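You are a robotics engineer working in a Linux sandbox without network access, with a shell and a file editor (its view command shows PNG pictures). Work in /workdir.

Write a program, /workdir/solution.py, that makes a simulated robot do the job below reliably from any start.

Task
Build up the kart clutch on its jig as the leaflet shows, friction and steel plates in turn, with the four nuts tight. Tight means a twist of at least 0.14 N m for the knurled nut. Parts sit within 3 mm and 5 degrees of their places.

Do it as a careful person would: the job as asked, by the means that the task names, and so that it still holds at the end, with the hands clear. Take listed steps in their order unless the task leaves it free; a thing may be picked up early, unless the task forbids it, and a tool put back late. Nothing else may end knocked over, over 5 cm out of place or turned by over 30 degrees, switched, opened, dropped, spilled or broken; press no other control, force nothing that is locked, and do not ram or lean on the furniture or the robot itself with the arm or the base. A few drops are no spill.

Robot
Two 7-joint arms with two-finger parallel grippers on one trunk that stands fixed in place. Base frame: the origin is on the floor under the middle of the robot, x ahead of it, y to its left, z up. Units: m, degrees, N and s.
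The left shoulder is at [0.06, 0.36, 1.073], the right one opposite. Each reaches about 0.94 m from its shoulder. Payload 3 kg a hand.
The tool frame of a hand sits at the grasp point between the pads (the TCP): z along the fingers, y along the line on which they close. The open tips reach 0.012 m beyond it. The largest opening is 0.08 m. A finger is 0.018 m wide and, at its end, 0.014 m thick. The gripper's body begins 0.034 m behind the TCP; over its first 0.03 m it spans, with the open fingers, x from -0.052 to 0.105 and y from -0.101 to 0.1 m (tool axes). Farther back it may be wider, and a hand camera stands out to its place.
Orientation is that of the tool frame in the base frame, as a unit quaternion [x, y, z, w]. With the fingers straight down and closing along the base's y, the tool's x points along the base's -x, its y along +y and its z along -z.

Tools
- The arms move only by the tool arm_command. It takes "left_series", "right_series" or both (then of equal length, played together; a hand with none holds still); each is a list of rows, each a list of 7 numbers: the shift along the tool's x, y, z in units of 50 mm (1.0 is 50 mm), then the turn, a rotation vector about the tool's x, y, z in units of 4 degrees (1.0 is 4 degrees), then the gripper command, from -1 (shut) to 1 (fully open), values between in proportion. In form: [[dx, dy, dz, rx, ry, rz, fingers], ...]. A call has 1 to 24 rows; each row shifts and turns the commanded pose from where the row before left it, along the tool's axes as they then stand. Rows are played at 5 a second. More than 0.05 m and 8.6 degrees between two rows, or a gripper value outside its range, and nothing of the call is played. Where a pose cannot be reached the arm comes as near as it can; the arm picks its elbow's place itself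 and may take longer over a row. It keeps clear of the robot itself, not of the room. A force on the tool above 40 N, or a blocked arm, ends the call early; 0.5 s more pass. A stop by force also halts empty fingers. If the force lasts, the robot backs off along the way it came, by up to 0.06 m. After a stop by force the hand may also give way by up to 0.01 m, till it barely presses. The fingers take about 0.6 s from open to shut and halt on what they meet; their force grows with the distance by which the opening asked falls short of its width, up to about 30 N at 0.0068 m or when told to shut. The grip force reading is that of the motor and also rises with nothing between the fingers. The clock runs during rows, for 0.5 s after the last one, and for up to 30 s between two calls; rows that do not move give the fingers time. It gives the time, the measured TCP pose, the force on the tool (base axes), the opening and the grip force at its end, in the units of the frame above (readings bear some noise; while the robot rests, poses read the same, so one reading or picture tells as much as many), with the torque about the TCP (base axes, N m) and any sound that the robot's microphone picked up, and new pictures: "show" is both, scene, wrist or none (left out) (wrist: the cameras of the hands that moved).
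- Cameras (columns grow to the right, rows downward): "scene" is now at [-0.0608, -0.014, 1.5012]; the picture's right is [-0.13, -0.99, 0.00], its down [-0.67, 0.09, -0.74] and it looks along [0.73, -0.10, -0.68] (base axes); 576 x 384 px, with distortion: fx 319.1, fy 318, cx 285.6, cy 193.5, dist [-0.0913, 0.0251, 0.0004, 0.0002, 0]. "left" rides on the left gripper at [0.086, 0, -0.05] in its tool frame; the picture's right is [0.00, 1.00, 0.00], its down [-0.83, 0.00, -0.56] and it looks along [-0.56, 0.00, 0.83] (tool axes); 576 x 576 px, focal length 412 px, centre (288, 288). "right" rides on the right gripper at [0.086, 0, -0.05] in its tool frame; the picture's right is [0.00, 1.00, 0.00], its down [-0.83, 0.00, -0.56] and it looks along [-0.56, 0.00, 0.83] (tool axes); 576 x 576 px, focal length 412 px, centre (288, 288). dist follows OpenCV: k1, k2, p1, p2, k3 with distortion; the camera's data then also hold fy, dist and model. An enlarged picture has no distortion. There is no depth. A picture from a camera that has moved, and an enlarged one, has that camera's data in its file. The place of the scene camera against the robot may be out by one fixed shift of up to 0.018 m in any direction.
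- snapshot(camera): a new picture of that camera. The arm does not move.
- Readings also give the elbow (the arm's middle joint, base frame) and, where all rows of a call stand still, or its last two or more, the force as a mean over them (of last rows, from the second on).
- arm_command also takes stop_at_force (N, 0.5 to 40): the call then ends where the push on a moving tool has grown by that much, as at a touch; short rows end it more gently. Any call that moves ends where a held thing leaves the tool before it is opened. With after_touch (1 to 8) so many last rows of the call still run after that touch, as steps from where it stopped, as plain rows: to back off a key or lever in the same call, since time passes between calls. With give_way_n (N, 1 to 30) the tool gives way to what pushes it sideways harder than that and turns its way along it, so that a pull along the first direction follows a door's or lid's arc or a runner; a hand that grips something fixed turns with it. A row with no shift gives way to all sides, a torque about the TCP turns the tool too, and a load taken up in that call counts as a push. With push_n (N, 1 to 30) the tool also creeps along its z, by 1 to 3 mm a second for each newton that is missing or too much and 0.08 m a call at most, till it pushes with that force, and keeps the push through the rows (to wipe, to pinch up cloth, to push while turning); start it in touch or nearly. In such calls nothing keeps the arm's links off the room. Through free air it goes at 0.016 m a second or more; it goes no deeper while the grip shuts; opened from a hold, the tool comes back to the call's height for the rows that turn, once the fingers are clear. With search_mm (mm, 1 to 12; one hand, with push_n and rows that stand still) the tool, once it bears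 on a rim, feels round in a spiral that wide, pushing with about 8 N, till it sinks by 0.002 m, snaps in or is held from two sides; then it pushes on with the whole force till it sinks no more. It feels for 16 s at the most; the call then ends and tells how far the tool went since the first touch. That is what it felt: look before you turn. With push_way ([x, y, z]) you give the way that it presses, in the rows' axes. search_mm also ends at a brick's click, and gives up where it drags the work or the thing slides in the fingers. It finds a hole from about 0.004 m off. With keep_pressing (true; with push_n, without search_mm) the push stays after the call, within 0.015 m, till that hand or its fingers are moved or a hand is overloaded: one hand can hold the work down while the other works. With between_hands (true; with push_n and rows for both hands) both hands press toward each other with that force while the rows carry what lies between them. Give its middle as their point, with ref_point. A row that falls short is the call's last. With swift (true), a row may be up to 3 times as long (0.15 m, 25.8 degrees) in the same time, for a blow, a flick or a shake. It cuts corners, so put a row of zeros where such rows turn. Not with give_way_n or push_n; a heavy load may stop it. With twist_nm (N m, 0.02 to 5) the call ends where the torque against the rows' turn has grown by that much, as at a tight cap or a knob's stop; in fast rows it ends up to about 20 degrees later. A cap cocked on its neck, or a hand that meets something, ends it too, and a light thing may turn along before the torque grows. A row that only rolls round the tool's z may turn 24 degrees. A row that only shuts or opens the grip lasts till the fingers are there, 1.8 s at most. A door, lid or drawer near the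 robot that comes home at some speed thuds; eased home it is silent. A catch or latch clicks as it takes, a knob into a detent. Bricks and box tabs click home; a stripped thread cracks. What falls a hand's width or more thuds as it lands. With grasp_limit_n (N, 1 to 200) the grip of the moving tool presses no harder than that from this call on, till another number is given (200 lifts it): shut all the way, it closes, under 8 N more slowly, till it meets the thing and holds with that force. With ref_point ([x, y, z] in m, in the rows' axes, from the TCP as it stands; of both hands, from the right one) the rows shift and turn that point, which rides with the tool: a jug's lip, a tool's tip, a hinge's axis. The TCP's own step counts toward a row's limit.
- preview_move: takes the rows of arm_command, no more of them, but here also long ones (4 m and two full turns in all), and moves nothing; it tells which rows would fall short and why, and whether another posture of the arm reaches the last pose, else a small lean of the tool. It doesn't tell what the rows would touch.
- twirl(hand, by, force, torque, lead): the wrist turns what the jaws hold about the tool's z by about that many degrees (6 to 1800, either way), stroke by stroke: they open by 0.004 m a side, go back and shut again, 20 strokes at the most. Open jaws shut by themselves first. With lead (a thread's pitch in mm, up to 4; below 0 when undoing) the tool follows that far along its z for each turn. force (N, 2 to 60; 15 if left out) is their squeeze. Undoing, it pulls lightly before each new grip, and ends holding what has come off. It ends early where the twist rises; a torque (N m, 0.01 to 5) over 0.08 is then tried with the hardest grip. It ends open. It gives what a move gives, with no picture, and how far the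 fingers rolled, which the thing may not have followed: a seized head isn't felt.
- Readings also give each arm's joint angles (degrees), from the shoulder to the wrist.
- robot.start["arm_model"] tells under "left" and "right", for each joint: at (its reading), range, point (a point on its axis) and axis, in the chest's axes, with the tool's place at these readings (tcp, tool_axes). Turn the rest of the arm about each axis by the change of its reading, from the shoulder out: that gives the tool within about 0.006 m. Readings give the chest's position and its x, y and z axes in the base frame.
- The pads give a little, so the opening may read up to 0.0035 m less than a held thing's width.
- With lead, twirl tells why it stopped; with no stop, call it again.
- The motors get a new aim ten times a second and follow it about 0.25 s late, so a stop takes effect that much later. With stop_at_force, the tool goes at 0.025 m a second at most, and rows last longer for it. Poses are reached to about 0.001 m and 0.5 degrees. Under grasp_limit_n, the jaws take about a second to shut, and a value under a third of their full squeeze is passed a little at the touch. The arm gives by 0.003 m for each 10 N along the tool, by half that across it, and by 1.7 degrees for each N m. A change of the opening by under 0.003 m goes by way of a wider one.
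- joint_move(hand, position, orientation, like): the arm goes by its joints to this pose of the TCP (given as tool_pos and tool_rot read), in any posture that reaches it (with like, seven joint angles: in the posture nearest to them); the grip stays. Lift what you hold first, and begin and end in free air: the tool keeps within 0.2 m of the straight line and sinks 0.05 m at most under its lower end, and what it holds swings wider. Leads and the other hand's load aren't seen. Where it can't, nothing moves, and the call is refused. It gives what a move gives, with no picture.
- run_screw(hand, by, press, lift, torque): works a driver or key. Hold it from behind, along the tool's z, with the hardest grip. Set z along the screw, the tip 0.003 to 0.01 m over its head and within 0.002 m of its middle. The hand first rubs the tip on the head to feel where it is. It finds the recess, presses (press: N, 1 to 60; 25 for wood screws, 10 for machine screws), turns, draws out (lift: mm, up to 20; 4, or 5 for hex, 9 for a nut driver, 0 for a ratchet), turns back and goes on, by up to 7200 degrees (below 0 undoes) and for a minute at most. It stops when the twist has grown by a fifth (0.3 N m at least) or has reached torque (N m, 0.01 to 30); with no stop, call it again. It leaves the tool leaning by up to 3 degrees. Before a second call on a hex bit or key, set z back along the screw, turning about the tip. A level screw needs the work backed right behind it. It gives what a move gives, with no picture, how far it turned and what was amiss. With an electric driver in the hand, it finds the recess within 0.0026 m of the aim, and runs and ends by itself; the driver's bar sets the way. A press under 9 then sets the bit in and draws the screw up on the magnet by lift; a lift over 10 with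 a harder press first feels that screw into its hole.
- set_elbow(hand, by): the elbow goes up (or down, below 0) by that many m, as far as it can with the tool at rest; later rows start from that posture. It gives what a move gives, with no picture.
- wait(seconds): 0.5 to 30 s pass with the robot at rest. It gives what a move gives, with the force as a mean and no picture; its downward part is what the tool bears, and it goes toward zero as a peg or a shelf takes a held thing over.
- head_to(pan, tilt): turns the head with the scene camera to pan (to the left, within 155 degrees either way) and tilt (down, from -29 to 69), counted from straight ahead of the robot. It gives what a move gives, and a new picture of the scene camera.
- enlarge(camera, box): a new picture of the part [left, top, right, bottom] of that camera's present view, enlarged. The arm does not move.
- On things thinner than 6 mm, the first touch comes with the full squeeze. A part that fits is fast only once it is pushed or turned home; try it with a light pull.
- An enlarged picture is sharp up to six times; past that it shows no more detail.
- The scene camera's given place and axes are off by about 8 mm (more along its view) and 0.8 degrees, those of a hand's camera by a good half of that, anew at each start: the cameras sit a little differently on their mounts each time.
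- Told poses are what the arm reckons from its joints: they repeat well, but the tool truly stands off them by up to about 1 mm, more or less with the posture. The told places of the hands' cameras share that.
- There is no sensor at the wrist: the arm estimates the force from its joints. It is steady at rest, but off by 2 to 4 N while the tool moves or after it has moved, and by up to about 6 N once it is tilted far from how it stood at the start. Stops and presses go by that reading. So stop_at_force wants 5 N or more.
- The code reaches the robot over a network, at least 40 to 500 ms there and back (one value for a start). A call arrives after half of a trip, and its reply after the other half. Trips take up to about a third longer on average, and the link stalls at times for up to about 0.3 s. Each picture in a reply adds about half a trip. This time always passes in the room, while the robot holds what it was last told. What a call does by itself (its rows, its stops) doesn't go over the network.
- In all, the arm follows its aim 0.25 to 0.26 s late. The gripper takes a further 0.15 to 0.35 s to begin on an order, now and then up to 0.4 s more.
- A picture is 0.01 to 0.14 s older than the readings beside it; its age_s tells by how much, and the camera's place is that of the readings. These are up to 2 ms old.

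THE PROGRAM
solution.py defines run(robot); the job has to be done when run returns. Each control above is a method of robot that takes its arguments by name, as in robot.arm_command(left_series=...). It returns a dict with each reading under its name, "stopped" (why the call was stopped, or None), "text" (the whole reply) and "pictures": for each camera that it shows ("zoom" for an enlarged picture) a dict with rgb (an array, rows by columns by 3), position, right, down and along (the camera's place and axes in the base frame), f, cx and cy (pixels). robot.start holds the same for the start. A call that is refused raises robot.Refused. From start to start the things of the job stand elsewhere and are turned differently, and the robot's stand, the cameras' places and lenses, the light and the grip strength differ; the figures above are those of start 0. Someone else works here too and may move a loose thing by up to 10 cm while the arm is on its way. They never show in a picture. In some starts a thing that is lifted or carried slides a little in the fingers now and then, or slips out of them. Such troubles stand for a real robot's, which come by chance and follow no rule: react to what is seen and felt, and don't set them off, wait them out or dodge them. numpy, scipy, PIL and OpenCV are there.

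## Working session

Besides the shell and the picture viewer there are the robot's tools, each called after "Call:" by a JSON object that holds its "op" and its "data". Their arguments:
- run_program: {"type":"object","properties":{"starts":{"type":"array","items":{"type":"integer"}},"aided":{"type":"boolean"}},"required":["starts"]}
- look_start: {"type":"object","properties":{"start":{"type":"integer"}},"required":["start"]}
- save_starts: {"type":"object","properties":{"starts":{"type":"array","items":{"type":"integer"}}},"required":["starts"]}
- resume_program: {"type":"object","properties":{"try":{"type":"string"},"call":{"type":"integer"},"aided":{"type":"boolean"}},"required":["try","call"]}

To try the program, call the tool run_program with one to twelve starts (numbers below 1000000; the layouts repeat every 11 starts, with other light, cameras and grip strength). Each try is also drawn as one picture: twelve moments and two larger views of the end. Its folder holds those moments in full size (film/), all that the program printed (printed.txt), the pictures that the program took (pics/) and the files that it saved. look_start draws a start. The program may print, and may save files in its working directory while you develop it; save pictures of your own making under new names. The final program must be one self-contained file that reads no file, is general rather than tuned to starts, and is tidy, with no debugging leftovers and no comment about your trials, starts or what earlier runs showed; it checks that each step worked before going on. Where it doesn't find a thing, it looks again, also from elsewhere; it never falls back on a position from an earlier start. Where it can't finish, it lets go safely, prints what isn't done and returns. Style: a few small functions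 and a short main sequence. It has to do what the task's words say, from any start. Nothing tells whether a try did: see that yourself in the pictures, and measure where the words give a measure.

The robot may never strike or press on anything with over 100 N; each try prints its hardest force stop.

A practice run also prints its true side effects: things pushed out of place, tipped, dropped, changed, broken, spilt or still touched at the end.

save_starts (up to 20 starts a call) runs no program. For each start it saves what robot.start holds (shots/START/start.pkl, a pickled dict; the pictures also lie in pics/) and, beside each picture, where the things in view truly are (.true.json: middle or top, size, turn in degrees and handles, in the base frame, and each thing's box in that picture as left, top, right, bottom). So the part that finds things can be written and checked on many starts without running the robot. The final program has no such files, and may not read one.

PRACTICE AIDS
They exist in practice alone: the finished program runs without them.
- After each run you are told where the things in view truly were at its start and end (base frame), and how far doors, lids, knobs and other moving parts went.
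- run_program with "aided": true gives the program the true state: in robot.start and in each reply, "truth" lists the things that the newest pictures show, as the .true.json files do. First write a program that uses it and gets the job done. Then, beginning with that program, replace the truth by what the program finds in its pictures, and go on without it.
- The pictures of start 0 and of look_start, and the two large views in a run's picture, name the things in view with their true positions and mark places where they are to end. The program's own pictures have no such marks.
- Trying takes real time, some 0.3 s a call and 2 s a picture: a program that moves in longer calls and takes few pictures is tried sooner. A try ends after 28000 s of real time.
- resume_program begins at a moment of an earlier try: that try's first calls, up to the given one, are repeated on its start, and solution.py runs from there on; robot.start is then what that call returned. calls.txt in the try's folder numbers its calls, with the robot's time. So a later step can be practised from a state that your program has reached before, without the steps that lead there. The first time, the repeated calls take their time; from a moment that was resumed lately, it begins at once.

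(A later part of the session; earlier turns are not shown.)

```bash
cd /workdir && cat src/e_bench.py src/f_handling.py
```

```text
# ---------------------------------------------------------------- the bench

BENCH_HEIGHT = 740.0  # a first guess, until the label has been measured
LABEL_VIEWS = {"right": [(0, 15, 230, 0), (-80, 0, 200, 0), (-10, 0, 150, 12), (0, -10, 300, 15), (70, 0, 200, -8),
                         (150, -10, 220, 0)],
               "left": [(-50, 10, 300, -15), (0, 20, 240, 0), (0, 0, 300, -12), (50, 10, 300, -15)]}
STATIONS = [[(-205, -300, 0, 0), (-205, 0, 0, 0), (-205, 300, 0, 0)],
            [(-170, 170, 50, -8), (-130, -90, -40, -8), (-130, -330, 35, -8)]]


class Bench:
    """The two arms and what is known of the things before them."""

    def __init__(self, robot):
        self.left, self.right = Arm(robot, "left"), Arm(robot, "right")
        self.z, self.jig, self.label = BENCH_HEIGHT, None, None
        self.loose, self.built, self.stands, self.views = [], [], [], []

    def safe_height(self):
        """A height over the top of everything."""
        tops = [thing.pose[2, 3] + thing.shape.height for thing in self.loose + self.built]
        return max(tops + [self.z + HUB.height]) + 10

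    def travel(self, arm, goal, below=TIP, **options):
        """Goes up, across and down to the goal. `below` is how far the hand or its load reaches under the TCP."""
        high, here = self.safe_height() + below, arm.pose
        if high > here[2, 3] + 3:
            arm.move(raised(here, high - here[2, 3]), 150)
        if high > goal[2, 3] + 3:
            arm.move(raised(goal, high - goal[2, 3]))
        arm.move(goal, 230 if goal[2, 3] > high - 3 else 120, **options)

    def park(self, arm):
        self.travel(arm, tool_pose((480, 480 * arm.sign, self.z + 300), 0), below=70)

    def find_label(self):
        for y in (-150, -400, 100):
            self.right.move(tool_pose((630, y, self.z + 260), 0))
            found = label_corners(self.right.look(), self.z + LABEL_ON_JIG[2])
            if found:
                return found[1]
        raise Setback("the jig was not found")

    def calibrate(self, arm, doubt):
        """Finds how the arm's camera sits on its mount, from views of the label."""
        at, sightings = self.label[:3, 3], []
        for extra in (0, 60):
            for yaw, lean, distance, aside in LABEL_VIEWS[arm.side]:
                tool = arm.viewpoint(at, yaw, lean, distance + extra, aside)
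                if tool is not None:
                    arm.move(tool, settle=2)
                    view = arm.look(at, 125)
                    found = label_corners(view, at[2])
                    sightings += [(view, found[0])] if found else []
            if len(sightings) >= len(LABEL_VIEWS[arm.side]) - 1:
                mount, label, misfit = solve_mount(sightings, self.label, doubt)
                note("calibration", arm.side, mount[:3, 3], turn_of(mount), label[:3, 3], yaw_of(label), misfit)
                if np.median(misfit) < 0.3:
                    arm.mount = mount
                    return label
        raise Setback(f"the {arm.side} camera could not be calibrated")

    def measure_jig(self):
        self.label = self.find_label()
        self.label = self.calibrate(self.right, 30)
        guess, views = self.label @ pose(-LABEL_ON_JIG), []
        self.z = guess[2, 3]
        for yaw in (60, 0):
            self.right.move(tool_pose(carry(guess, (-10, 0, 110)), yaw), settle=2)
            views.append(self.right.look(carry(guess, (0, 0, 35)), 70))
        found = search(views[-1], JIG, guess, (4, 4, 0), 0.5)
        self.jig = refine(views, JIG, found, (9, 9, 0.3, 0, 0, 0.2))
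        note("jig", self.jig.pose[:3, 3], yaw_of(self.jig.pose), self.jig.score, guess[:3, 3])
        if self.jig.score < 0.35:
            raise Setback("the jig's shaft was not found")

    def survey(self, stations=STATIONS[0]):
        """Looks over the bench and lists the loose parts and the stands that they lie on."""
        self.right.asked_gap, self.views = 80, []
        for x, y, yaw, lean in stations:
            self.travel(self.right, tool_pose((*self.jig.pose[:2, 3] + (x, y), self.z + 260), yaw, lean), settle=1)
            self.views.append(self.right.look(blind=self.built))
        self.loose = take_stock(self.views, self.z, self.jig, self.built)
        note("survey", len(self.loose) + len(self.built), [(t.shape.name[-6:], *t.pose[:2, 3].round().astype(int).tolist(), round(float(t.score), 2)) for t in self.loose])
        for thing in self.loose:
            if thing.shape.stand and all(apart(thing.pose, stand.pose) > 20 for stand in self.stands):
                small = Thing(STAND, level((*thing.pose[:2, 3], self.z)))
                self.stands.append(rails_under(self.view_of(thing.pose), thing) if thing.shape.radius > 50 else small)

    def view_of(self, where):
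        return min(self.views, key=lambda view: apart(view.camera, where))

    def find(self, shape):
        """The loose parts of that kind, the nearest first. Looks again, from elsewhere, if none is known."""
        for stations in (None, *STATIONS):
            if stations:
                self.survey(stations)
            things = [thing for thing in self.loose if thing.shape is shape]
            if things:
                return sorted(things, key=lambda thing: np.linalg.norm(thing.pose[:2, 3] - self.right.shoulder[:2]))
        raise Missing(f"no {shape.name} was found")

    def free_places(self, thing):
        """Where a part could be set down: the empty rails if it is a plate, and the nearest spots of bare bench."""
        shape, others = thing.shape, [other for other in self.loose if other is not thing]

        def free(place):
            return (np.linalg.norm(place[:2, 3] - self.right.shoulder[:2]) < 785
                    and apart(place, self.jig.pose) > 140 + shape.radius / 2 and apart(place, thing.pose) > 20
                    and all(apart(place, other.pose) > shape.radius + other.shape.radius + 18 for other in others))

        def bare(place):
            circles = [(share * (shape.radius + 12), 0) for share in (0.3, 0.6, 0.8, 1)]
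            return all(colour_share(self.view_of(place), "bench", place[:3, 3], circle)[0] > 0.9 for circle in circles)

        rails = [raised(stand.pose, RAILS.height) for stand in self.stands if stand.shape is RAILS and shape.stand > 10]
        spots = [level(at, yaw_of(thing.pose)) for at in grid(span(280, 20), span(440, 20), [0]) + self.jig.pose[:3, 3]]
        spots = sorted(filter(free, spots), key=lambda place: apart(place, thing.pose))
        return list(filter(free, rails)), list(itertools.islice(filter(bare, spots), 30))


def take_stock(views, z, jig, built):
    """The loose parts that show in the views, as many of each kind as are still to be built in."""
    left = {shape: count - sum(thing.shape is shape for thing in built) for shape, count in KIT.items()}
    seen = [thing for shape in KIT if left[shape] for view in views for thing in spot(view, shape, z + shape.stand)]
    stock = []
    for thing in sorted(seen, key=lambda thing: -thing.score - 0.15 * (thing.shape.radius > 50)):
        clash = any(apart(thing.pose, other.pose) < 0.8 * (thing.shape.radius + other.shape.radius) for other in stock)
        on_jig = np.abs(carry(inverse(jig.pose), thing.pose[:3, 3])[:2]).max() < 70
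        if thing.score > 0.25 and left[thing.shape] and not clash and not on_jig:
            stock.append(thing)
            left[thing.shape] -= 1
    return stock


# ---------------------------------------------------------------- taking and placing

@dataclass
class Grip:
    """How a kind of part is held. Heights count from its underside."""
    width: float         # the opening of the fingers on it
    tip: float           # the height of the fingertips
    middle: float        # the height of the middle of the contact
    yaw: float = 0.0     # the tool's yaw against the part's
    at: tuple = (0, 0)   # where on the part, seen from above
    room: float = 12.0   # how much wider the fingers stand before they grip; below 0 for a grip from inside

    def tool(self, lean):
        """The tool's pose in the part's frame."""
        cos, sin, _ = heading(lean)
        rise = self.tip + TIP * cos + 9 * abs(sin)
        return level((*self.at, 0), self.yaw) @ tool_pose(((self.middle - rise) * sin / cos, 0, rise), 0, lean)


GRIPS = {SLEEVE: Grip(24.2, 5, 12), BASKET: Grip(5.8, 27, 37, yaw=22.5, at=58.8 * heading(-67.5)[:2], room=15),
         WASHER: Grip(34.5, -1, 1.5), HUB: Grip(64.5, 25, 34, yaw=45), FRICTION: Grip(53, -2, 1.5, room=-11),
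         STEEL: Grip(52, -2, 1, room=-13), PUSHER: Grip(8.6, 13, 17), BEARING: Grip(24.8, 1.5, 5),
         PRESSURE: Grip(33.4, 6.5, 12), SPRING: Grip(16, 14, 21, room=10), NUT: Grip(20.5, 2, 7, room=10)}
FAR_GRIPS = {SLEEVE: [GRIPS[SLEEVE], Grip(24.2, 11.5, 15, room=10)],
             HUB: [Grip(9.5, 25, 35, yaw=yaw, at=POSTS[0], room=10) for yaw in (15, 45, 75)],
             PRESSURE: [Grip(33.4, 6.5, 12, yaw=yaw) for yaw in range(0, 90, 15)]}
LEANS, FAR_LEANS = (0, 4, 7, 10, 14, 18), (0, 7, 14, 21, 28, 35, -14, -21, -28, -35, -42)


@dataclass
class Plan:
    """How a part is to be moved: with what grip, from which pose and to which."""
    arm: Arm
    thing: Thing
    grip: Grip
    lean: float
    start: np.ndarray
    end: np.ndarray
    merit: float


def clearance(points, things):
    near = [thing for thing in things
            if np.linalg.norm(points[:, :2] - thing.pose[:2, 3], axis=1).min() < thing.shape.radius + 10]
    return min([thing.distance(points).min() for thing in near], default=10.0)


def best_turn(bench, arm, thing, where, grip, lean, future=()):
    """Of the poses at which the part looks the same, the one best gripped, with its merit; None if there is none."""
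    hard = [other for other in (*bench.loose, *bench.built, bench.jig, *future) if other is not thing]
    soft = [stand for stand in bench.stands if stand.shape is RAILS or apart(stand.pose, where) > 20]
    hand, options = hand_points(grip.width + max(grip.room, 0)), []
    for yaw in np.arange(0, 360, thing.shape.period or 15):
        turned = where @ level((0, 0, 0), yaw)
        tool = turned @ grip.tool(lean)
        points = carry(raised(tool, 2), hand)
        if arm.reaches(tool) and points[hand[:, 2] < -25, 2].min() > bench.z + 16:
            room = clearance(points, hard)
            comfort = min(arm.slack(tool), 20) / 6 - abs(arm.wrist_turn(tool) - 47 * arm.sign) / 120
            options += [(min(room, 6) + min(clearance(points, soft), 3) + comfort, turned)] if room > 1 else []
    return max(options, key=lambda option: option[0], default=None)


def make_plan(bench, arms, things, end, grips, leans, start=None):
    """The best way of taking one of the parts to the end pose, from where it lies or from `start`; or None."""
    plans = []
    for arm, thing, grip, lean in itertools.product(arms, things, grips, leans):
        take = best_turn(bench, arm, thing, thing.pose if start is None else start, grip, lean)
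        put = take and best_turn(bench, arm, thing, end, grip, lean)
        if put:
            plans.append(Plan(arm, thing, grip, lean, take[1], put[1], take[0] + put[0] - abs(lean) / (5 if grip.room > 0 else 2)))
    return max(plans, key=lambda plan: plan.merit, default=None)


def close_up(arm, shape, where, margin, blind=()):
    return arm.look(carry(where, (0, 0, shape.height / 2)), 2.3 * shape.radius + shape.height / 2 + margin, blind)


def holds(arm):
    """Whether something keeps the fingers from going all the way."""
    return 2.5 < arm.gap < 76 and abs(arm.gap - arm.asked_gap) > 2.5


def pick(bench, plan):
    """Takes a last look at the part and grips it. Returns its pose in the tool frame."""
    arm, shape, grip = plan.arm, plan.thing.shape, plan.grip
    note("PICK", shape.name, arm.side, "lean", plan.lean, "merit", plan.merit, "yaws", *[round(yaw_of(w @ grip.tool(0) @ DOWN)) for w in (plan.start, plan.end)])
    over_top = shape.height - grip.tip
    tallest = max(thing.shape.height for thing in bench.loose)
    arm.asked_gap = min(2 * shape.radius + 25, 80)
    bench.travel(arm, raised(plan.start @ grip.tool(plan.lean), max(over_top + 30, tallest - grip.tip + 8)), settle=2)
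    view = close_up(arm, shape, plan.start, 16, bench.built)
    found = locate(view, shape, plan.start, 6)
    keep(view, [found]); note("hover", desc(found), found.pose[:3, 3] - plan.start[:3, 3], truth(arm, shape))
    if found.score < 0.42:
        raise Setback(f"the {shape.name} is not where it was")
    plan.start = level(found.pose[:3, 3], yaw_of(plan.start) + wrap(yaw_of(found.pose) - yaw_of(plan.start), shape.period or 360))
    tool = plan.start @ grip.tool(plan.lean)
    arm.asked_gap = grip.width + grip.room
    arm.line_up(raised(tool, over_top + 3))
    arm.feel(tool)
    if arm.pose[2, 3] > tool[2, 3] + 3:
        raise Setback(f"the fingers met something beside the {shape.name}")
    arm.set_gap(0 if grip.room > 0 else 80)
    note("shut", arm.gap, arm.reading("gripper_force"), arm.pose[:3, 3] - tool[:3, 3], arm.force)
    if abs(arm.gap - grip.width) > (2.5 if grip.room > 0 else 5):
        arm.set_gap(grip.width + grip.room)
        raise Setback(f"the fingers missed the {shape.name}")
    bench.loose.remove(plan.thing)
    held = inverse(arm.pose) @ plan.start
    held[1, 3] = inverse(grip.tool(plan.lean))[1, 3]
    return held


def look_in_hand(plan, held):
    """How the part now sits in the fingers, where it may have slid or tipped."""
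    arm, shape, guess = plan.arm, plan.thing.shape, plan.arm.pose @ held
    if not holds(arm):
        raise Setback(f"the {shape.name} slipped out of the fingers")
    view, fits = close_up(arm, shape, guess, 14), []
    for tip in (0, -4, 4, -9, 9):
        prior = nudged(guess, np.r_[0, 0, 0, tip * arm.pose[:3, 1]])
        found = search(view, shape, prior, (0.6, 0.6, 8), 0.3)
        fits.append(refine([view], shape, found, (0.4, 0.4, 2.5, 1.5, 1.5, 2 * bool(shape.period)), prior, 0.6))
        if fits[0].score > 0.5:
            break
    seen = max(fits, key=lambda fit: fit.score + 0.05 * (fit is fits[0]))
    keep(view, [seen]); note("in hand", desc(seen), seen.pose[:3, 3] - guess[:3, 3], turn_of(seen.pose @ inverse(guess)), truth(arm, shape))
    if seen.score < 0.35 or tilt_of(seen.pose @ inverse(guess)) > 6:
        raise Setback(f"the {shape.name} sits badly in the fingers")
    return inverse(arm.pose) @ seen.pose


def bring_over(bench, plan, held, where):
    tool = where @ inverse(held)
    bench.travel(plan.arm, raised(tool, bench.safe_height() - where[2, 3]), tool[2, 3] - where[2, 3], settle=2)


def lower(bench, plan, held, entry, slack):
    """Carries the part over and lowers it to within `slack` of the end pose. `entry` is where it must be in line."""
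    arm = plan.arm
    for attempt in range(3):
        bring_over(bench, plan, held, plan.end)
        held = look_in_hand(plan, held)
        tool = plan.end @ inverse(held)
        arm.line_up(raised(tool, entry + 2))
        arm.feel(raised(tool, -0.5))
        note("lowered", arm.pose[:3, 3] - tool[:3, 3], arm.force)
        if arm.pose[2, 3] > tool[2, 3] + slack and attempt:
            arm.play([arm.pose] * 4, push_n=8, search_mm=3, push_way=(-arm.pose[2, :3]).tolist())
            arm.feel(raised(arm.pose, tool[2, 3] - 0.5 - arm.pose[2, 3]))
            note("searched", arm.pose[:3, 3] - tool[:3, 3], arm.force)
        if arm.pose[2, 3] < tool[2, 3] + slack and holds(arm):
            return held
    raise Setback(f"the {plan.thing.shape.name} did not go into its place")


def let_go(plan, gap=None):
    plan.arm.set_gap(gap or plan.grip.width + plan.grip.room)
    plan.arm.move(raised(plan.arm.pose, 45), 120)
    plan.arm.set_gap(80)


def back_off(arm):
    """Frees the fingers from whatever they are still on, and rises."""
    if holds(arm):
        arm.set_gap(arm.gap + (5 if arm.asked_gap < arm.gap else -11))
    arm.asked_gap = arm.gap
    arm.move(raised(arm.pose, 30), 100)


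def transfer(bench, plan, entry, slack):
    """Takes the part and lowers it to the plan's end, still held. If that fails, it is put back where it lay."""
    held = pick(bench, plan)
    try:
        return lower(bench, plan, held, entry, slack)
    except Setback:
        if holds(plan.arm):
            bring_over(bench, plan, held, plan.start)
            plan.arm.feel(raised(plan.start @ inverse(held), -2))
            let_go(plan)
        raise


def relay_plan(bench, thing, end, leans):
    """The best way, with either hand, to a place from where the right hand can build the part in; or None."""
    grip, arms = GRIPS[thing.shape], [bench.left, bench.right]
    for places in bench.free_places(thing):
        useful = (place for place in places if make_plan(bench, [bench.right], [thing], end, [grip], leans, place))
        plans = (make_plan(bench, arms, [thing], place, FAR_GRIPS.get(thing.shape, [grip]), FAR_LEANS) for place in useful)
        plans = list(itertools.islice(filter(None, plans), 3))
        if plans:
            return max(plans, key=lambda plan: plan.merit - apart(plan.start, plan.end) / 150)
    return None


def bring_nearer(bench, thing, end, leans):
    """Moves a part that the right hand cannot build in from where it lies."""
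    plan = relay_plan(bench, thing, end, leans)
    if not plan:
        raise Setback(f"the {thing.shape.name} is out of reach")
    if plan.arm is bench.left:
        bench.park(bench.right)
    try:
        transfer(bench, plan, 3, 3)
        let_go(plan)
        bench.loose.append(Thing(thing.shape, plan.end))
    finally:
        if plan.arm is bench.left:
            bench.park(bench.left)
```

```bash
cd /workdir && cat src/g_nuts.py src/h_main.py dev/head.py dev/mk.sh dev/ed.py dev/brief.py dev/lib.py dev/ks.py
```

```text
# ---------------------------------------------------------------- the nuts

PITCH = 1.0           # of the studs' thread
THREAD = 6.0          # how far a nut runs down it
NUT_GAP = 25.5        # an opening that frees a nut and still passes its neighbours
TIGHT = 0.14          # N m
OVERTURN = 170.0      # how far the hand turns on once the nut resists that much


def stroke_range(arm, axis, lean):
    """The yaws between which the hand can turn a nut without leaving its reach; None if there are none."""
    def reaches(yaw):
        return arm.reaches(level(axis, yaw) @ GRIPS[NUT].tool(lean))

    ahead = arm.azimuth(axis)
    ends = [list(itertools.takewhile(reaches, ahead + np.arange(0, limit, 2 * np.sign(limit)))) for limit in (-98, 194)]
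    return (ends[0][-1], ends[1][-1]) if ends[0] else None


def nut_lean(arm, axis):
    """The least lean that gives the hand a good stroke on this stud."""
    for lean in (0, 10, 12, 15, 18):
        stroke = stroke_range(arm, axis, lean)
        if stroke and stroke[1] - stroke[0] > 105:
            return lean
    raise Missing("a stud is out of reach")


def screw_down(plan, axis, seat):
    """Turns a nut that sits on its stud at `axis`, stroke by stroke, until it resists and the pads slide round it."""
    arm = plan.arm
    low, high = stroke_range(arm, np.r_[axis[:2], seat], plan.lean)
    per_row, turned, resisted = (18 if plan.lean else 24), 0.0, 0.0

    def tool(yaw, turned):
        return level((*axis[:2], max(axis[2] - turned / 360 * PITCH, seat)), yaw) @ plan.grip.tool(plan.lean)

    def yaw_now():
        return arm.wrist_turn(arm.pose) + arm.azimuth(axis) - 47 * arm.sign

    def arc(start, end, step):
        """Poses round the stud; going forward, they follow the nut down."""
        yaws = np.linspace(start, end, int(np.ceil(abs(end - start) / step)) + 1)
        return [tool(yaw, turned + max(start - yaw, 0)) for yaw in yaws]

    def resists():
        arm.set_gap(0)
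        stops = [arm.play(arc(yaw_now(), yaw_now() - 15, 5), twist_nm=TIGHT) for _ in range(3)]
        note("test", round(turned), stops, arm.gap)
        return sum(stops) >= 2

    while resisted < OVERTURN:
        if turned > 360 * (THREAD / PITCH + 5):
            raise Setback("a nut does not get tight")
        tight = turned > 360 * THREAD / PITCH + 90 and (resisted or resists())
        start = yaw_now()
        poses = arc(start, min(low, start - 5), per_row)
        arm.play([poses[0], *poses, poses[-1]], [0] * len(poses) + [NUT_GAP], swift=True)
        turned += start - yaw_now()
        resisted += (start - yaw_now()) * bool(tight)
        note("stroke", round(turned), arm.pose[:3, 3] - tool(yaw_now(), turned)[:3, 3], arm.force, arm.gap)
        if resisted < OVERTURN:
            arm.play([arm.pose] + arc(yaw_now(), high, 22)[1:], swift=True)

# ---------------------------------------------------------------- the job

ATTEMPTS = 6


@dataclass
class Step:
    """A part and its place on the jig. Heights are those of its underside over the bench."""
    shape: Shape
    seat: float
    entry: float           # where it has to be in line
    release: float = 0.0   # where the hand stops lowering it, if that is not its seat
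    at: tuple = (0, 0)


STEPS = [Step(SLEEVE, 22, 54), Step(BASKET, 22, 54), Step(WASHER, 40, 54), Step(HUB, 43, 54),
         *(Step(shape, seat, 69, 63.5) for shape, seat in zip([FRICTION, STEEL] * 3, (46.9, 50.2, 52.5, 55.7, 58.1))),
         Step(PUSHER, 52.8, 61), Step(BEARING, 65, 73), Step(PRESSURE, 61.4, 88),
         *(Step(SPRING, 66.4, 88, at=POSTS[k]) for k in (0, 3, 1, 2)),
         *(Step(NUT, 93.8, 103, 93.8 + THREAD, at=POSTS[k]) for k in (0, 2, 3, 1))]


def seat_of(bench, step):
    """Where the part belongs: friction plates go by the basket, all that comes after the hub by the hub."""
    guide = BASKET if step.shape is FRICTION else HUB
    base = next((thing.pose for thing in bench.built if thing.shape is guide), bench.jig.pose)
    yaw = yaw_of(bench.jig.pose) + wrap(yaw_of(base) - yaw_of(bench.jig.pose), guide.period)
    return level((*base[:2, 3], bench.z), yaw) @ level((*step.at, step.seat))


def goal_of(bench, step):
    """The pose at which the part is let go, and the leans that the hand may have there."""
    end = raised(seat_of(bench, step), step.release and step.release - step.seat)
    if step.shape is NUT:
        return end, [nut_lean(bench.right, end[:3, 3])]
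    return end, [lean for lean in LEANS if lean <= 10 or step.shape not in (FRICTION, STEEL)]


def crowded(bench, thing):
    """Whether the hand could not get at a small part well once the clutch stands beside it."""
    if thing.shape is SLEEVE or thing.shape.radius > 20 or apart(thing.pose, bench.jig.pose) > 130:
        return False
    clutch = [Thing(step.shape, seat_of(bench, step)) for step in STEPS if step.shape in (BASKET, HUB)]
    takes = [best_turn(bench, bench.right, thing, thing.pose, GRIPS[thing.shape], lean, clutch) for lean in LEANS[:4]]
    return not any(take and take[0] > 8 for take in takes)


def clear_jig(bench):
    """Moves away the parts that stand too close to the jig."""
    bench.survey()
    for _ in range(ATTEMPTS):
        thing = next((thing for thing in bench.loose if crowded(bench, thing)), None)
        if thing is None:
            return
        try:
            bring_nearer(bench, thing, *goal_of(bench, next(step for step in STEPS if step.shape is thing.shape)))
        except Setback as trouble:
            print(f"Looking again, as {trouble}.")
            note("SETBACK")
            back_off(bench.right)
            bench.survey()


def find_on_clutch(bench, step):
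    """The part of this step if it shows at or over its seat, else None. Follows up how basket and hub have turned."""
    shape, seat = step.shape, seat_of(bench, step)
    view = bench.right.look(carry(bench.jig.pose, (0, 0, max(step.seat, 45))), 140)
    fingers = view.blind
    view.blind = fingers + bench.built + [bench.jig]
    turns = [(0, 0, yaw) for yaw in ((0, -4, 4) if shape.period else (0,))]
    starts = seat, search(view, shape, raised(seat, 18), (0.8, 0.8, 20), 0.4, turns)
    fits = [refine([view], shape, start, (0.5, 0.5, 2, 1.5, 1.5, 3 * bool(shape.period)), raised(seat, start[2, 3] - seat[2, 3]))
            for start in starts]
    found = max(fits, key=lambda fit: fit.score + 0.08 * (fit is fits[0]))
    note("seat", desc(found), found.pose[:3, 3] - seat[:3, 3], [round(float(t.score), 2) for t in fits], shows_colour(view, found), truth(bench.right, shape))
    keep(view, [found])
    if found.score < 0.42 or not shows_colour(view, found):
        return None
    for thing in bench.built:
        if thing.shape in (BASKET, HUB):
            view.blind = fingers + [other for other in bench.built + [found] if other is not thing]
            again = refine([view], thing.shape, thing.pose, (0.4, 0.4, 0.05, 0.1, 0.1, 2), start=1.5)
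            note("  again", desc(again), again.pose[:3, 3] - thing.pose[:3, 3])
            thing.pose = again.pose if again.score > 0.3 else thing.pose
    return found


def is_seated(bench, step, found):
    return found is not None and abs(found.pose[2, 3] - bench.z - step.seat) < 2.2 and tilt_of(found.pose) < 3


def look_again(bench, step):
    """Looks for the part of this step on the clutch, from two sides."""
    for yaw in (0, 45):
        bench.right.asked_gap = 80
        bench.travel(bench.right, tool_pose(carry(bench.jig.pose, (-15, 0, max(step.seat, 60) + 60)), yaw), settle=2)
        found = find_on_clutch(bench, step)
        if found:
            return found
    return None


def choose_plan(bench, step, stray):
    """A plan for the part that is stray on the clutch or else for one from the bench, brought nearer if need be."""
    end, leans = goal_of(bench, step)
    for _ in range(3):
        things = [stray] if stray in bench.loose else bench.find(step.shape)
        plan = make_plan(bench, [bench.right], things, end, [GRIPS[step.shape]], leans)
        if plan:
            return plan
        bring_nearer(bench, things[0], end, leans)
    raise Setback(f"the {step.shape.name} is out of reach")


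def fit(bench, step, stray):
    """Fetches one part and builds it in."""
    plan, is_nut = choose_plan(bench, step, stray), step.shape is NUT
    if is_nut and plan.thing is stray and stray.pose[2, 3] < plan.end[2, 3] + 1.2:
        held = pick(bench, plan)
    else:
        held = transfer(bench, plan, bench.z + step.entry - plan.end[2, 3], 1.2 if is_nut else 4.5)
    if is_nut:
        screw_down(plan, (plan.arm.pose @ held)[:3, 3], bench.z + step.seat)
    let_go(plan, NUT_GAP if is_nut else None)


def build_in(bench, step):
    """Fits a part and checks it. After a setback it looks where the part has got to and goes on from there."""
    found = None
    for _ in range(ATTEMPTS):
        finished = step.shape is not NUT
        try:
            fit(bench, step, found)
            finished, found = True, find_on_clutch(bench, step)
            if not is_seated(bench, step, found):
                raise Setback(f"the {step.shape.name} does not show in its seat")
        except Setback as trouble:
            print(f"Looking again, as {trouble}.")
            note("SETBACK")
            back_off(bench.right)
            found = look_again(bench, step)
        if finished and is_seated(bench, step, found):
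            return bench.built.append(found)
        bench.survey()
        bench.loose += [found] if found else []
    raise Setback(f"the {step.shape.name} could not be built in")


def run(robot):
    robot = Counted(robot)
    bench = Bench(robot)
    try:
        bench.park(bench.left)
        bench.measure_jig()
        bench.park(bench.right)
        bench.calibrate(bench.left, 1.0)
        bench.park(bench.left)
        clear_jig(bench)
        checkpoint(bench, "0")
        for step in STEPS:
            build_in(bench, step)
            checkpoint(bench, str(len(bench.built)))
        print("The clutch is built up and its four nuts are tight.")
    except (Setback, Missing, robot.Refused) as trouble:
        print(f"Stopped, as {trouble}. Not done:", ", ".join(step.shape.name for step in STEPS[len(bench.built):]))
    bench.park(bench.right)

import pickle, time, base64
np.set_printoptions(precision=2, suppress=True, linewidth=200)
T0=time.time(); CALLS=[0]; KEPT=[0]; CLOCK=[0]; TRUTH=[None]
def note(*a):
    print(f'[{CALLS[0]} {CLOCK[0]:.0f}s w{time.time()-T0:.0f}]',*[round(float(x),2) if isinstance(x,(float,np.floating)) else x for x in a], flush=True)
def desc(t): return f'{t.shape.name} {t.pose[:3,3].round(2)} yaw {yaw_of(t.pose):.1f} tilt {tilt_of(t.pose):.1f} q {t.score:.2f}'
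def truth(arm,shape):
    t=TRUTH[0]
    if not t: return ''
    t=t['things'] if isinstance(t,dict) else t
    c=[x for x in t if x['name']==shape.name]
    if not c: return 'T?'
    x=min(c,key=lambda x:np.linalg.norm(np.array(x['centre'])*1000-arm.pose[:3,3]))
    return f"T{[round(v*1000) for v in x['centre'][:2]+x['foot_top_z']]} y{x['yaw']} t{x['tilt']}"
def keep(view,things):
    im=np.clip(view.rgb*1.3,0,255).astype(np.uint8)
    for t in things:
        e=edges_in_view(view,t.shape,t.pose)
        for u in view.project(carry(t.pose,e[:,:3])):
            if np.abs(u).max()<2000: cv2.circle(im,tuple(int(round(x)) for x in u*16),16,(255,0,255),-1,cv2.LINE_AA,4)
    KEPT[0]+=1
    cv2.imwrite(f'k{CALLS[0]:04d}_{KEPT[0]:03d}.jpg',im[...,::-1])
    pickle.dump(dict(told=view.told,camera=view.camera,rgb=view.rgb,f=view.focal,centre=view.centre,things=[pack(t) for t in things],
                     blind=[pack(t) for t in view.blind[1:]],tool=view.blind[0].pose if view.blind else None,gap=LASTGAP[0]),open(f'k{CALLS[0]:04d}_{KEPT[0]:03d}.pkl','wb'))
LASTGAP=[None]
class Counted:
    def __init__(s,r): s._r=r; s.start=r.start; s.Refused=r.Refused
    def __getattr__(s,n):
        f=getattr(s._r,n)
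        def g(**k):
            CALLS[0]+=1
            r=f(**k)
            CLOCK[0]=r.get('clock',CLOCK[0]); TRUTH[0]=r.get('truth') or TRUTH[0]
            if 'right_grip_width' in r: LASTGAP[0]=(r['left_grip_width']*1000,r['right_grip_width']*1000)
            t=r.get('text','')
            for w in ('out of reach','thud','crack','click','posture'):
                if w in t: note('TEXT',n,t[max(0,t.index(w)-100):t.index(w)+100].replace('\n',' | ')); break
            return r
        return g
def pack(t): return (t.shape.name,t.pose,t.score)
def unpack(p):
    return Thing([v for v in globals().values() if isinstance(v,Shape) and v.name==p[0]][0],p[1],p[2])
def freeze(v):
    if isinstance(v,Thing): return ('Thing',pack(v))
    if isinstance(v,View): return ('View',dict(told=v.told,camera=v.camera,png=cv2.imencode('.jpg',v.rgb)[1],f=v.focal,centre=v.centre))
    if isinstance(v,list): return [freeze(x) for x in v]
    return v
def thaw(v):
    if isinstance(v,tuple) and len(v)==2 and isinstance(v[0],str) and v[0]=='Thing': return unpack(v[1])
    if isinstance(v,tuple) and len(v)==2 and isinstance(v[0],str) and v[0]=='View': return review(dict(v[1],rgb=cv2.imdecode(v[1]['png'],1)))
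    if isinstance(v,list): return [thaw(x) for x in v]
    return v
def checkpoint(b,name,**extra):
    st=dict(calls=CALLS[0],extra=extra,bench={k:freeze(v) for k,v in vars(b).items() if k not in('left','right','robot')},
            arms={s:{k:freeze(v) for k,v in vars(getattr(b,s)).items() if k not in('robot','reply')} for s in('left','right')})
    pickle.dump(st,open(f'ck_{name}.pkl','wb')); note('CK',name)
def restore(robot,cls):
    st=pickle.loads(base64.b64decode(STATE)); CALLS[0]=st['calls']
    b=cls.__new__(cls); vars(b).update({k:thaw(v) for k,v in st['bench'].items()}); b.robot=robot
    for s in('left','right'):
        a=Arm.__new__(Arm); vars(a).update({k:thaw(v) for k,v in st['arms'][s].items()}); a.robot=robot; a.reply=robot.start; setattr(b,s,a)
    return b,st['extra']
def review(d):
    t=d['told']
    return View(dict(right=t[:3,0],down=t[:3,1],along=t[:3,2],position=t[:3,3]/1000,rgb=d['rgb'],f=d['f'],cx=d['centre'][0]+.5,cy=d['centre'][1]+.5),inverse(t)@d['camera'])
#!/bin/bash
# usage: mk.sh tail.py [checkpoint.pkl]
cd /workdir; cat src/*.py dev/head.py "$1" > solution.py
if [ -n "$2" ]; then echo "STATE='$(base64 -w0 $2)'" >> solution.py; python3 -c "import pickle;print('resume at call',pickle.load(open('$2','rb'))['calls'])"; fi
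python3 -m py_compile solution.py && date
def sub(f,a,b):
    f='/workdir/src/'+f; s=open(f).read(); assert s.count(a)==1,(f,a,s.count(a)); open(f,'w').write(s.replace(a,b))
def between(f,a,b,new):
    f='/workdir/src/'+f; s=open(f).read(); i=s.index(a); j=s.index(b,i+1) if b else len(s); open(f,'w').write(s[:i]+new+s[j:])
import sys,re,glob
for f in sorted(glob.glob(f'/workdir/runs/{sys.argv[1]}*/printed.txt')):
    full=len(sys.argv)>2
    print('==',f.split('/')[-2]); out=[]; odd=False
    def flush():
        if out and (full or odd): print(' '.join(out))
    for l in open(f):
        m=re.match(r'\[(\d+) (\d+)s w\d+\] (.*)',l); t=m.group(3) if m else l.strip()
        v=re.findall(r'\[([^\]]*)\]',t); q=re.search(r' q (\S+)',t); tl=re.search(r'tilt (\S+)',t)
        if t.startswith('PICK'):
            flush(); odd=False; out=[m.group(1),re.sub(r'knurled |clutch | merit.*|ight|eft| lean','',t[5:])]
        elif t.startswith('hover'):
            d=[float(x) for x in v[1].split()]; out.append('h'+q.group(1)); 
            if float(q.group(1))<0.5 or max(map(abs,d))>3: odd=True; out.append(str(d))
        elif t.startswith('shut'): out.append('gap'+t.split()[1])
        elif t.startswith('in hand'):
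            out.append('i'+q.group(1)+' dz'+v[1].split()[2]+' t'+tl.group(1)); odd|=float(q.group(1))<0.45 or abs(float(v[1].split()[2]))>1.8 or float(tl.group(1))>2.5
        elif t.startswith('lowered') or t.startswith('searched'):
            out.append(t[:3].upper()+'('+','.join(v[0].split())+') F'+v[1].split()[2]); odd|=float(v[0].split()[2])>1.9
        elif t.startswith('seat'):
            out.append('s'+q.group(1)+' dz'+v[1].split()[2]+' t'+tl.group(1)); odd|=float(q.group(1))<0.48 or abs(float(v[1].split()[2]))>1.4 or float(tl.group(1))>2 or 'False' in t
        elif t.startswith('line'): out.append('lu')
        elif t.startswith('test'): out.append('{'+t.split()[1]+''.join(x.strip()[0] for x in v[0].split(','))+'}'); odd|=v[0].count('True')<2
        elif t.startswith(('stroke','CK','  again','calib','jig','SETBACK')): pass
        elif t.startswith('survey'):
            out.append('S'+t.split()[1]); odd|=t.split()[1]!='20'
        elif t.startswith('TEXT'): out.append('TEXT:'+t[-45:]); odd=True
        elif t.startswith('The clutch is'): flush(); out=[]; print('DONE')
        else: out.append('<<'+t[:110]+'>>'); odd=True
    flush()
import glob, json, pickle, os, sys, time
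sys.path.insert(0,'/workdir/dev')
from show import sheet
exec(''.join(open(f).read() for f in sorted(glob.glob('/workdir/src/*.py'))+['/workdir/dev/head.py']))
def load(run,n):
    f=[x for x in glob.glob(f'/workdir/runs/{run}*/pics/{n:03d}_*.png')][0]
    p={k:(np.array(v) if isinstance(v,list) else v) for k,v in json.load(open(f[:-4]+'.json')).items()}
    p['rgb']=cv2.imread(f)[...,::-1].copy(); return p
def kept(f):
    d=pickle.load(open(f,'rb')); v=review(d)
    side=0 if (inverse(d['tool'])@d['told'])[0,3]>0 and d.get('side')=='left' else 1
    v.blind=[Thing(Shape('fingers',0,0,[],[block(*b) for b in hand_boxes(d['gap'][side])[4:]]),d['tool'])]+[unpack(p) for p in d['blind']]
    return v,[unpack(p) for p in d['things']]
def draw(view,things,gain=1.3,k=1):
    im=np.clip(view.rgb*gain,0,255).astype(np.uint8)
    if k!=1: im=cv2.resize(im,None,fx=k,fy=k,interpolation=cv2.INTER_CUBIC)
    for t in things:
        e=edges_in_view(view,t.shape,t.pose)
        for u in view.project(carry(t.pose,e[:,:3])):
            if np.abs(u).max()<2000: cv2.circle(im,tuple(int(round(x)) for x in ((u+.5)*k-.5)*16),12,(255,0,255),-1,cv2.LINE_AA,4)
    return im
import sys,glob,cv2
sys.path.insert(0,'/workdir/dev')
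from show import sheet
run=sys.argv[1]; lo=int(sys.argv[2]) if len(sys.argv)>2 else 0; hi=int(sys.argv[3]) if len(sys.argv)>3 else 99999
size=int(sys.argv[4]) if len(sys.argv)>4 else 480
fs=[f for f in sorted(glob.glob(f'/workdir/runs/{run}*/k*.jpg')) if lo<=int(f.split('/')[-1][1:5])<=hi]
print(len(fs))
sheet([cv2.imread(f)[...,::-1] for f in fs],'/workdir/tmp/a.png',min(len(fs),1920//size),size,[f.split('/')[-1] for f in fs])
```

```bash
cd /workdir && python3 dev/brief.py 020 | cut -c1-260; ls runs | tail -20; nproc; free -g
```

```text
== 020_start11
35 bronze sleeve r 7 h0.78 gap24.2 <<Looking again, as the right arm was stopped in row 2 (right hand): the held thing left the tool; the commanded>> s0.16 dz-0.48 t0.0 s0.18 dz-0.07 t0.2 S20
== 020_start12
93 hub r 18 h0.53 gap64.5 i0.55 dz-2.71 t0.5 LOW(0.3,0.26,-0.31) F-0.8 s0.55 dz-0.02 t0.1
418 nut r 0 h0.60 lu gap20.8 i0.61 dz0.14 t0.8 lu LOW(0.3,0.22,3.24) F1.6 i0.60 dz-0.29 t0.4 LOW(-0.53,0.71,0.16) F2.1 {2393TTT} s0.53 dz-0.83 t0.8
DONE
== 020_start13
427 nut r 0 h0.73 gap20.4 i0.66 dz0.19 t1.0 LOW(0.47,0.31,-0.09) F-1.1 {2391TFF} {2649TTT} s0.67 dz-0.66 t0.8
DONE
== 020_start14
91 thrust washer r 7 h0.75 lu gap34.3 i0.77 dz0.66 t1.0 LOW(-0.24,0.51,10.09) F-0.9 i0.76 dz-0.02 t1.1 LOW(-0.06,-0.02,10.12) F-2.1 SEA(-0.76,-0.52,0.32) F1.8 s0.63 dz0.12 t0.3
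193 friction plate l 0 h0.72 gap54.0 i0.41 dz-0.22 t0.6 LOW(-0.25,0.19,-0.12) F-0.4
259 pressure plate l 21 h0.62 gap33.1 <<Looking again, as the left arm was stopped in row 5 (left hand): the held thing left the tool; the commanded p>> s0.33 dz0.18 t0.1 s0.29 dz-0.18 t0.2 S20
283 pressure plate l 21 h0.61 gap33.1 i0.44 dz0.5 t0.3 LOW(-0.04,0.44,0.49) F0.2
448 nut r 0 h0.71 gap20.4 i0.66 dz0.28 t0.8 LOW(0.62,-0.37,3.48) F-0.8 i0.65 dz-0.59 t0.3 LOW(0.07,1.07,-0.51) F-0.5 {2392TTT} s0.66 dz-1.52 t0.7
547 nut r 0 h0.76 gap20.4 i0.67 dz0.28 t0.5 lu lu LOW(0.38,-0.13,3.08) F0. i0.66 dz-0.31 t0.5 LOW(-0.01,0.47,-0.32) F0.9 {2435TTT} s0.70 dz-1.07 t1.1
DONE
== 020_start15
59 basket r 0 h0.75 gap5.8 <<Looking again, as the right arm was stopped in row 1 (right hand): the held thing left the tool; the commanded>> s0.22 dz-0.07 t0.5 s0.16 dz-0.17 t0.2 S20
91 thrust washer r 7 h0.83 gap34.0 <<Looking again, as the right arm was stopped in row 4 (right hand): the held thing left the tool; the commanded>> s0.24 dz-0.05 t0.2 s0.31 dz5.75 t0.4 S20
108 thrust washer r 4 h0.54 gap34.0 i0.50 dz-0.87 t9.7 <<Looking again, as the right arm was stopped in row 2 (right hand): the held thing left the tool; the commanded>> s0.25 dz0.02 t0.3 s0.32 dz5.58 t0.4 S20
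130 thrust washer r 10 h0.52 gap0.0 <<Looking again, as the fingers missed the thrust washer.>> s0.25 dz-0.18 t0.2 s0.31 dz5.51 t0.3 S20
148 thrust washer r 10 h0.51 lu gap0.0 <<Looking again, as the fingers missed the thrust washer.>> s0.32 dz4. t0.8 s0.31 dz5.33 t0.4 S20
168 thrust washer r 10 h0.51 gap0.0 <<Looking again, as the fingers missed the thrust washer.>> s0.25 dz-0.1 t0.2 s0.32 dz5.45 t0.4 S20
186 thrust washer r 10 h0.49 [-2.11, -0.56, -0.0] gap0.0 <<Looking again, as the fingers missed the thrust washer.>> s0.25 dz-0.04 t0.3 s0.31 dz5.67 t0.5 S20 <<Stopped, as the thrust washer could not be built in. Not done: thrust washer, clutch hub, friction p
== 020_start16
48 bronze sleeve r 7 h0.72 gap0.0 <<Looking again, as the fingers missed the bronze sleeve.>> s0.23 dz5.36 t1.0 s0.25 dz6.19 t0.8 S20
DONE
== 020_start17
81 thrust washer r 7 h0.68 gap34.3 i0.66 dz1.29 t0.9 LOW(0.22,0.55,10.82) F-1.2 i0.40 dz-0.99 t9.3 <<Looking again, as the thrust washer sits badly in the fingers.>> <<Stopped, as 1.0025000000000004 is not a number from -1 to 1. Not done: thrust washer, clutch
== 020_start18
65 basket r 0 h0.70 lu gap5.7 <<Looking again, as the right arm was stopped in row 1 (right hand): the held thing left the tool; the commanded>> s0.22 dz0.07 t0.1 s0.14 dz-0.18 t0.3 S20
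99 thrust washer r 7 h0.83 gap34.3 <<Looking again, as the right arm was stopped in row 4 (right hand): the held thing left the tool; the commanded>> s0.25 dz0.18 t0.1 s0.25 dz-0.1 t0.3 S20
117 thrust washer r 18 h0.56 [-2.36, -3.09, -0.0] gap0.0 <<Looking again, as the fingers missed the thrust washer.>> s0.25 dz0.17 t0.2 s0.25 dz-0.07 t0.2 S20
135 thrust washer r 18 h0.56 [-2.36, -3.04, -0.0] gap0.0 <<Looking again, as the fingers missed the thrust washer.>> s0.32 dz4.61 t0.7 s0.25 dz-0.08 t0.1 S20
153 thrust washer r 18 h0.55 gap0.0 <<Looking again, as the fingers missed the thrust washer.>> s0.33 dz3.93 t0.2 s0.33 dz4.65 t0.2 S20
171 thrust washer r 18 h0.56 gap0.0 <<Looking again, as the fingers missed the thrust washer.>> s0.32 dz4.5 t0.2 s0.25 dz0.09 t0.2 S20
189 thrust washer r 18 h0.56 [-1.97, -4.01, -0.0] gap0.0 <<Looking again, as the fingers missed the thrust washer.>> s0.33 dz3.97 t0.2 s0.25 dz0.01 t0.2 S20 <<Stopped, as the thrust washer could not be built in. Not done: thrust washer, clutch hub, friction pl
== 020_start19
63 thrust washer r 7 h0.72 gap34.5 i0.70 dz1.15 t0.7 LOW(-0.02,0.09,9.97) F1. i0.41 dz3.66 t0.4 LOW(-0.44,-0.45,11.13) F0.7 SEA(-0.94,-0.65,3.33) F5.1 s0.66 dz-0.07 t0.1
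300 spring r 4 h0.15 [-0.81, 1.89, -0.0] <<Looking again, as the clutch spring is not where it was.>> s0.40 dz36.65 t1.3 s0.11 dz0.05 t0.4 S20
347 nut r 12 h0.62 gap21.0 i0.72 dz0.3 t0.2 LOW(0.29,0.45,0.51) F1.2 {2262FFT} {2345TTT} s0.59 dz0.88 t0.2
415 nut r 0 h0.66 gap20.5 i0.66 dz0.02 t0.7 lu LOW(-0.32,-0.09,3.03) F-0.4 i0.73 dz0.48 t1.0 LOW(-0.27,-0.22,3.41) F-0.7 SEA(0.53,-0.52,0.71) F9.1 {2394FFF} {2637FFF} {2880FFF} {3123FFT} {3368FFF} {3610FFF} {3853FFF} <<Looking again, as a nut does not get tigh
507 nut r 0 h0.67 gap21.0 i0.68 dz-0.04 t0.2 LOW(0.18,-0.65,3.06) F0.2 i0.66 dz0.08 t0.2 lu lu LOW(-0.62,0.68,0.14) F-0.2 {2394TTT} s0.62 dz-1.34 t0.8
554 nut r 10 h0.71 gap21.0 i0.68 dz0.15 t1.1 LOW(1.01,-0.22,2.88) F3. i0.70 dz-0.19 t0.5 LOW(0.23,-0.15,1.9) F1.4 SEA(-0.57,0.65,-3.7) F2. {2289FTT} s0.64 dz-0.05 t1.2 S20
623 nut r -21 h0.25 [6.0, -2.0, 0.0] <<Looking again, as the knurled nut is not where it was.>> s0.31 dz-1.59 t0.8 s0.22 dz-0.15 t0.1 S20
640 nut r -21 h0.25 [-6.43, -0.05, -0.0] <<Looking again, as the knurled nut is not where it was.>> s0.26 dz-0.49 t0.1 s0.24 dz-0.1 t0.2 S20
657 nut r -21 h0.27 [5.67, -0.84, 0.0] <<Looking again, as the knurled nut is not where it was.>> s0.27 dz-0.39 t0.1 s0.22 dz0.06 t0.1 S20
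674 nut r -21 h0.27 [6.42, -1.03, 0.0] <<Looking again, as the knurled nut is not where it was.>> s0.31 dz-1.46 t1.0 s0.24 dz0.07 t0.2 S20
691 nut r -21 h0.27 [2.15, 1.58, -0.0] <<Looking again, as the knurled nut is not where it was.>> s0.33 dz-1.33 t1.1 s0.20 dz-0.24 t0.1 S20
708 nut r -21 h0.26 [6.33, -1.93, -0.0] <<Looking again, as the knurled nut is not where it was.>> s0.32 dz-1.37 t1.0 s0.25 dz-0.33 t0.1 S20 <<Stopped, as the knurled nut could not be built in. Not done: knurled nut>>
== 020_start20
405 nut r 0 h0.75 gap20.6 i0.69 dz0.39 t1.0 LOW(0.42,-0.03,3.2) F-0.9 i0.71 dz0.29 t0.6 LOW(0.59,0.,3.48) F-1.6 SEA(0.99,-1.,0.88) F9.9 {2394FFF} {2637FFF} {2880FFF} {3123FFF} {3367FFF} {3610FFF} {3854FFF} <<Looking again, as a nut does not get tight.>> s0.36 
537 nut r 10 h0.76 gap20.3 i0.66 dz-0.34 t1.0 LOW(-0.17,0.29,-0.13) F0.3 {2359FFF} {2447TTF} s0.71 dz-0.11 t0.6 S20 <<Looking again, as the knurled nut is out of reach.>> s0.28 dz-0.18 t0.3 s0.30 dz-0.64 t0.1 S19 S20
624 nut r -35 h0.28 [-1.67, 0.03, -0.0] <<Looking again, as the knurled nut is not where it was.>> s0.28 dz-0.28 t0.1 s0.22 dz-0.1 t0.1 S20 <<Looking again, as the knurled nut is out of reach.>> s0.29 dz-0.3 t0.1 s0.31 dz-0.53 t0.1 S19 S20
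657 nut l 7 h0.25 [-1.21, 1.12, 0.0] <<Looking again, as the knurled nut is not where it was.>> s0.28 dz-0.2 t0.2 s0.31 dz-0.74 t0.2 S19 S20 <<Looking again, as the knurled nut is out of reach.>> s0.27 dz-0.23 t0.0 s0.30 dz-0.7 t0.1 S19 S19 S20 <<Looking again
== 020_start21
48 bronze sleeve r 7 h0.75 gap24.2 i0.58 dz-0.46 t1.6 lu LOW(-0.16,0.18,27.25) F0. i0.67 dz0.07 t0.7 LOW(0.9,0.22,18.7) F2.4 SEA(1.6,0.42,-0.7) F1. s0.66 dz0.18 t0.1
100 hub r -14 h0.74 gap9.5 i0.54 dz-1.56 t3.8 lu LOW(0.29,-0.46,0.76) F0.1
353 nut r 12 h0.64 lu gap20.5 i0.71 dz0.1 t0.9 LOW(-0.4,0.05,0.01) F3.2 {2261FTT} s0.62 dz1.41 t0.1
DONE
== 020_start24
356 nut r 12 h0.70 gap20.0 i0.79 dz-0.06 t0.6 LOW(0.17,0.13,-0.34) F0.4 {2311TTT} s0.64 dz1.45 t0.7
DONE
015_start0
016_start0
017_start0
018_start0
019_start1
019_start3
019_start7
019_start9
020_start11
020_start12
020_start13
020_start14
020_start15
020_start16
020_start17
020_start18
020_start19
020_start20
020_start21
020_start24
2
               total        used        free      shared  buff/cache   available
Mem:               3           0           3           0           0           3
Swap:              0           0           0
```

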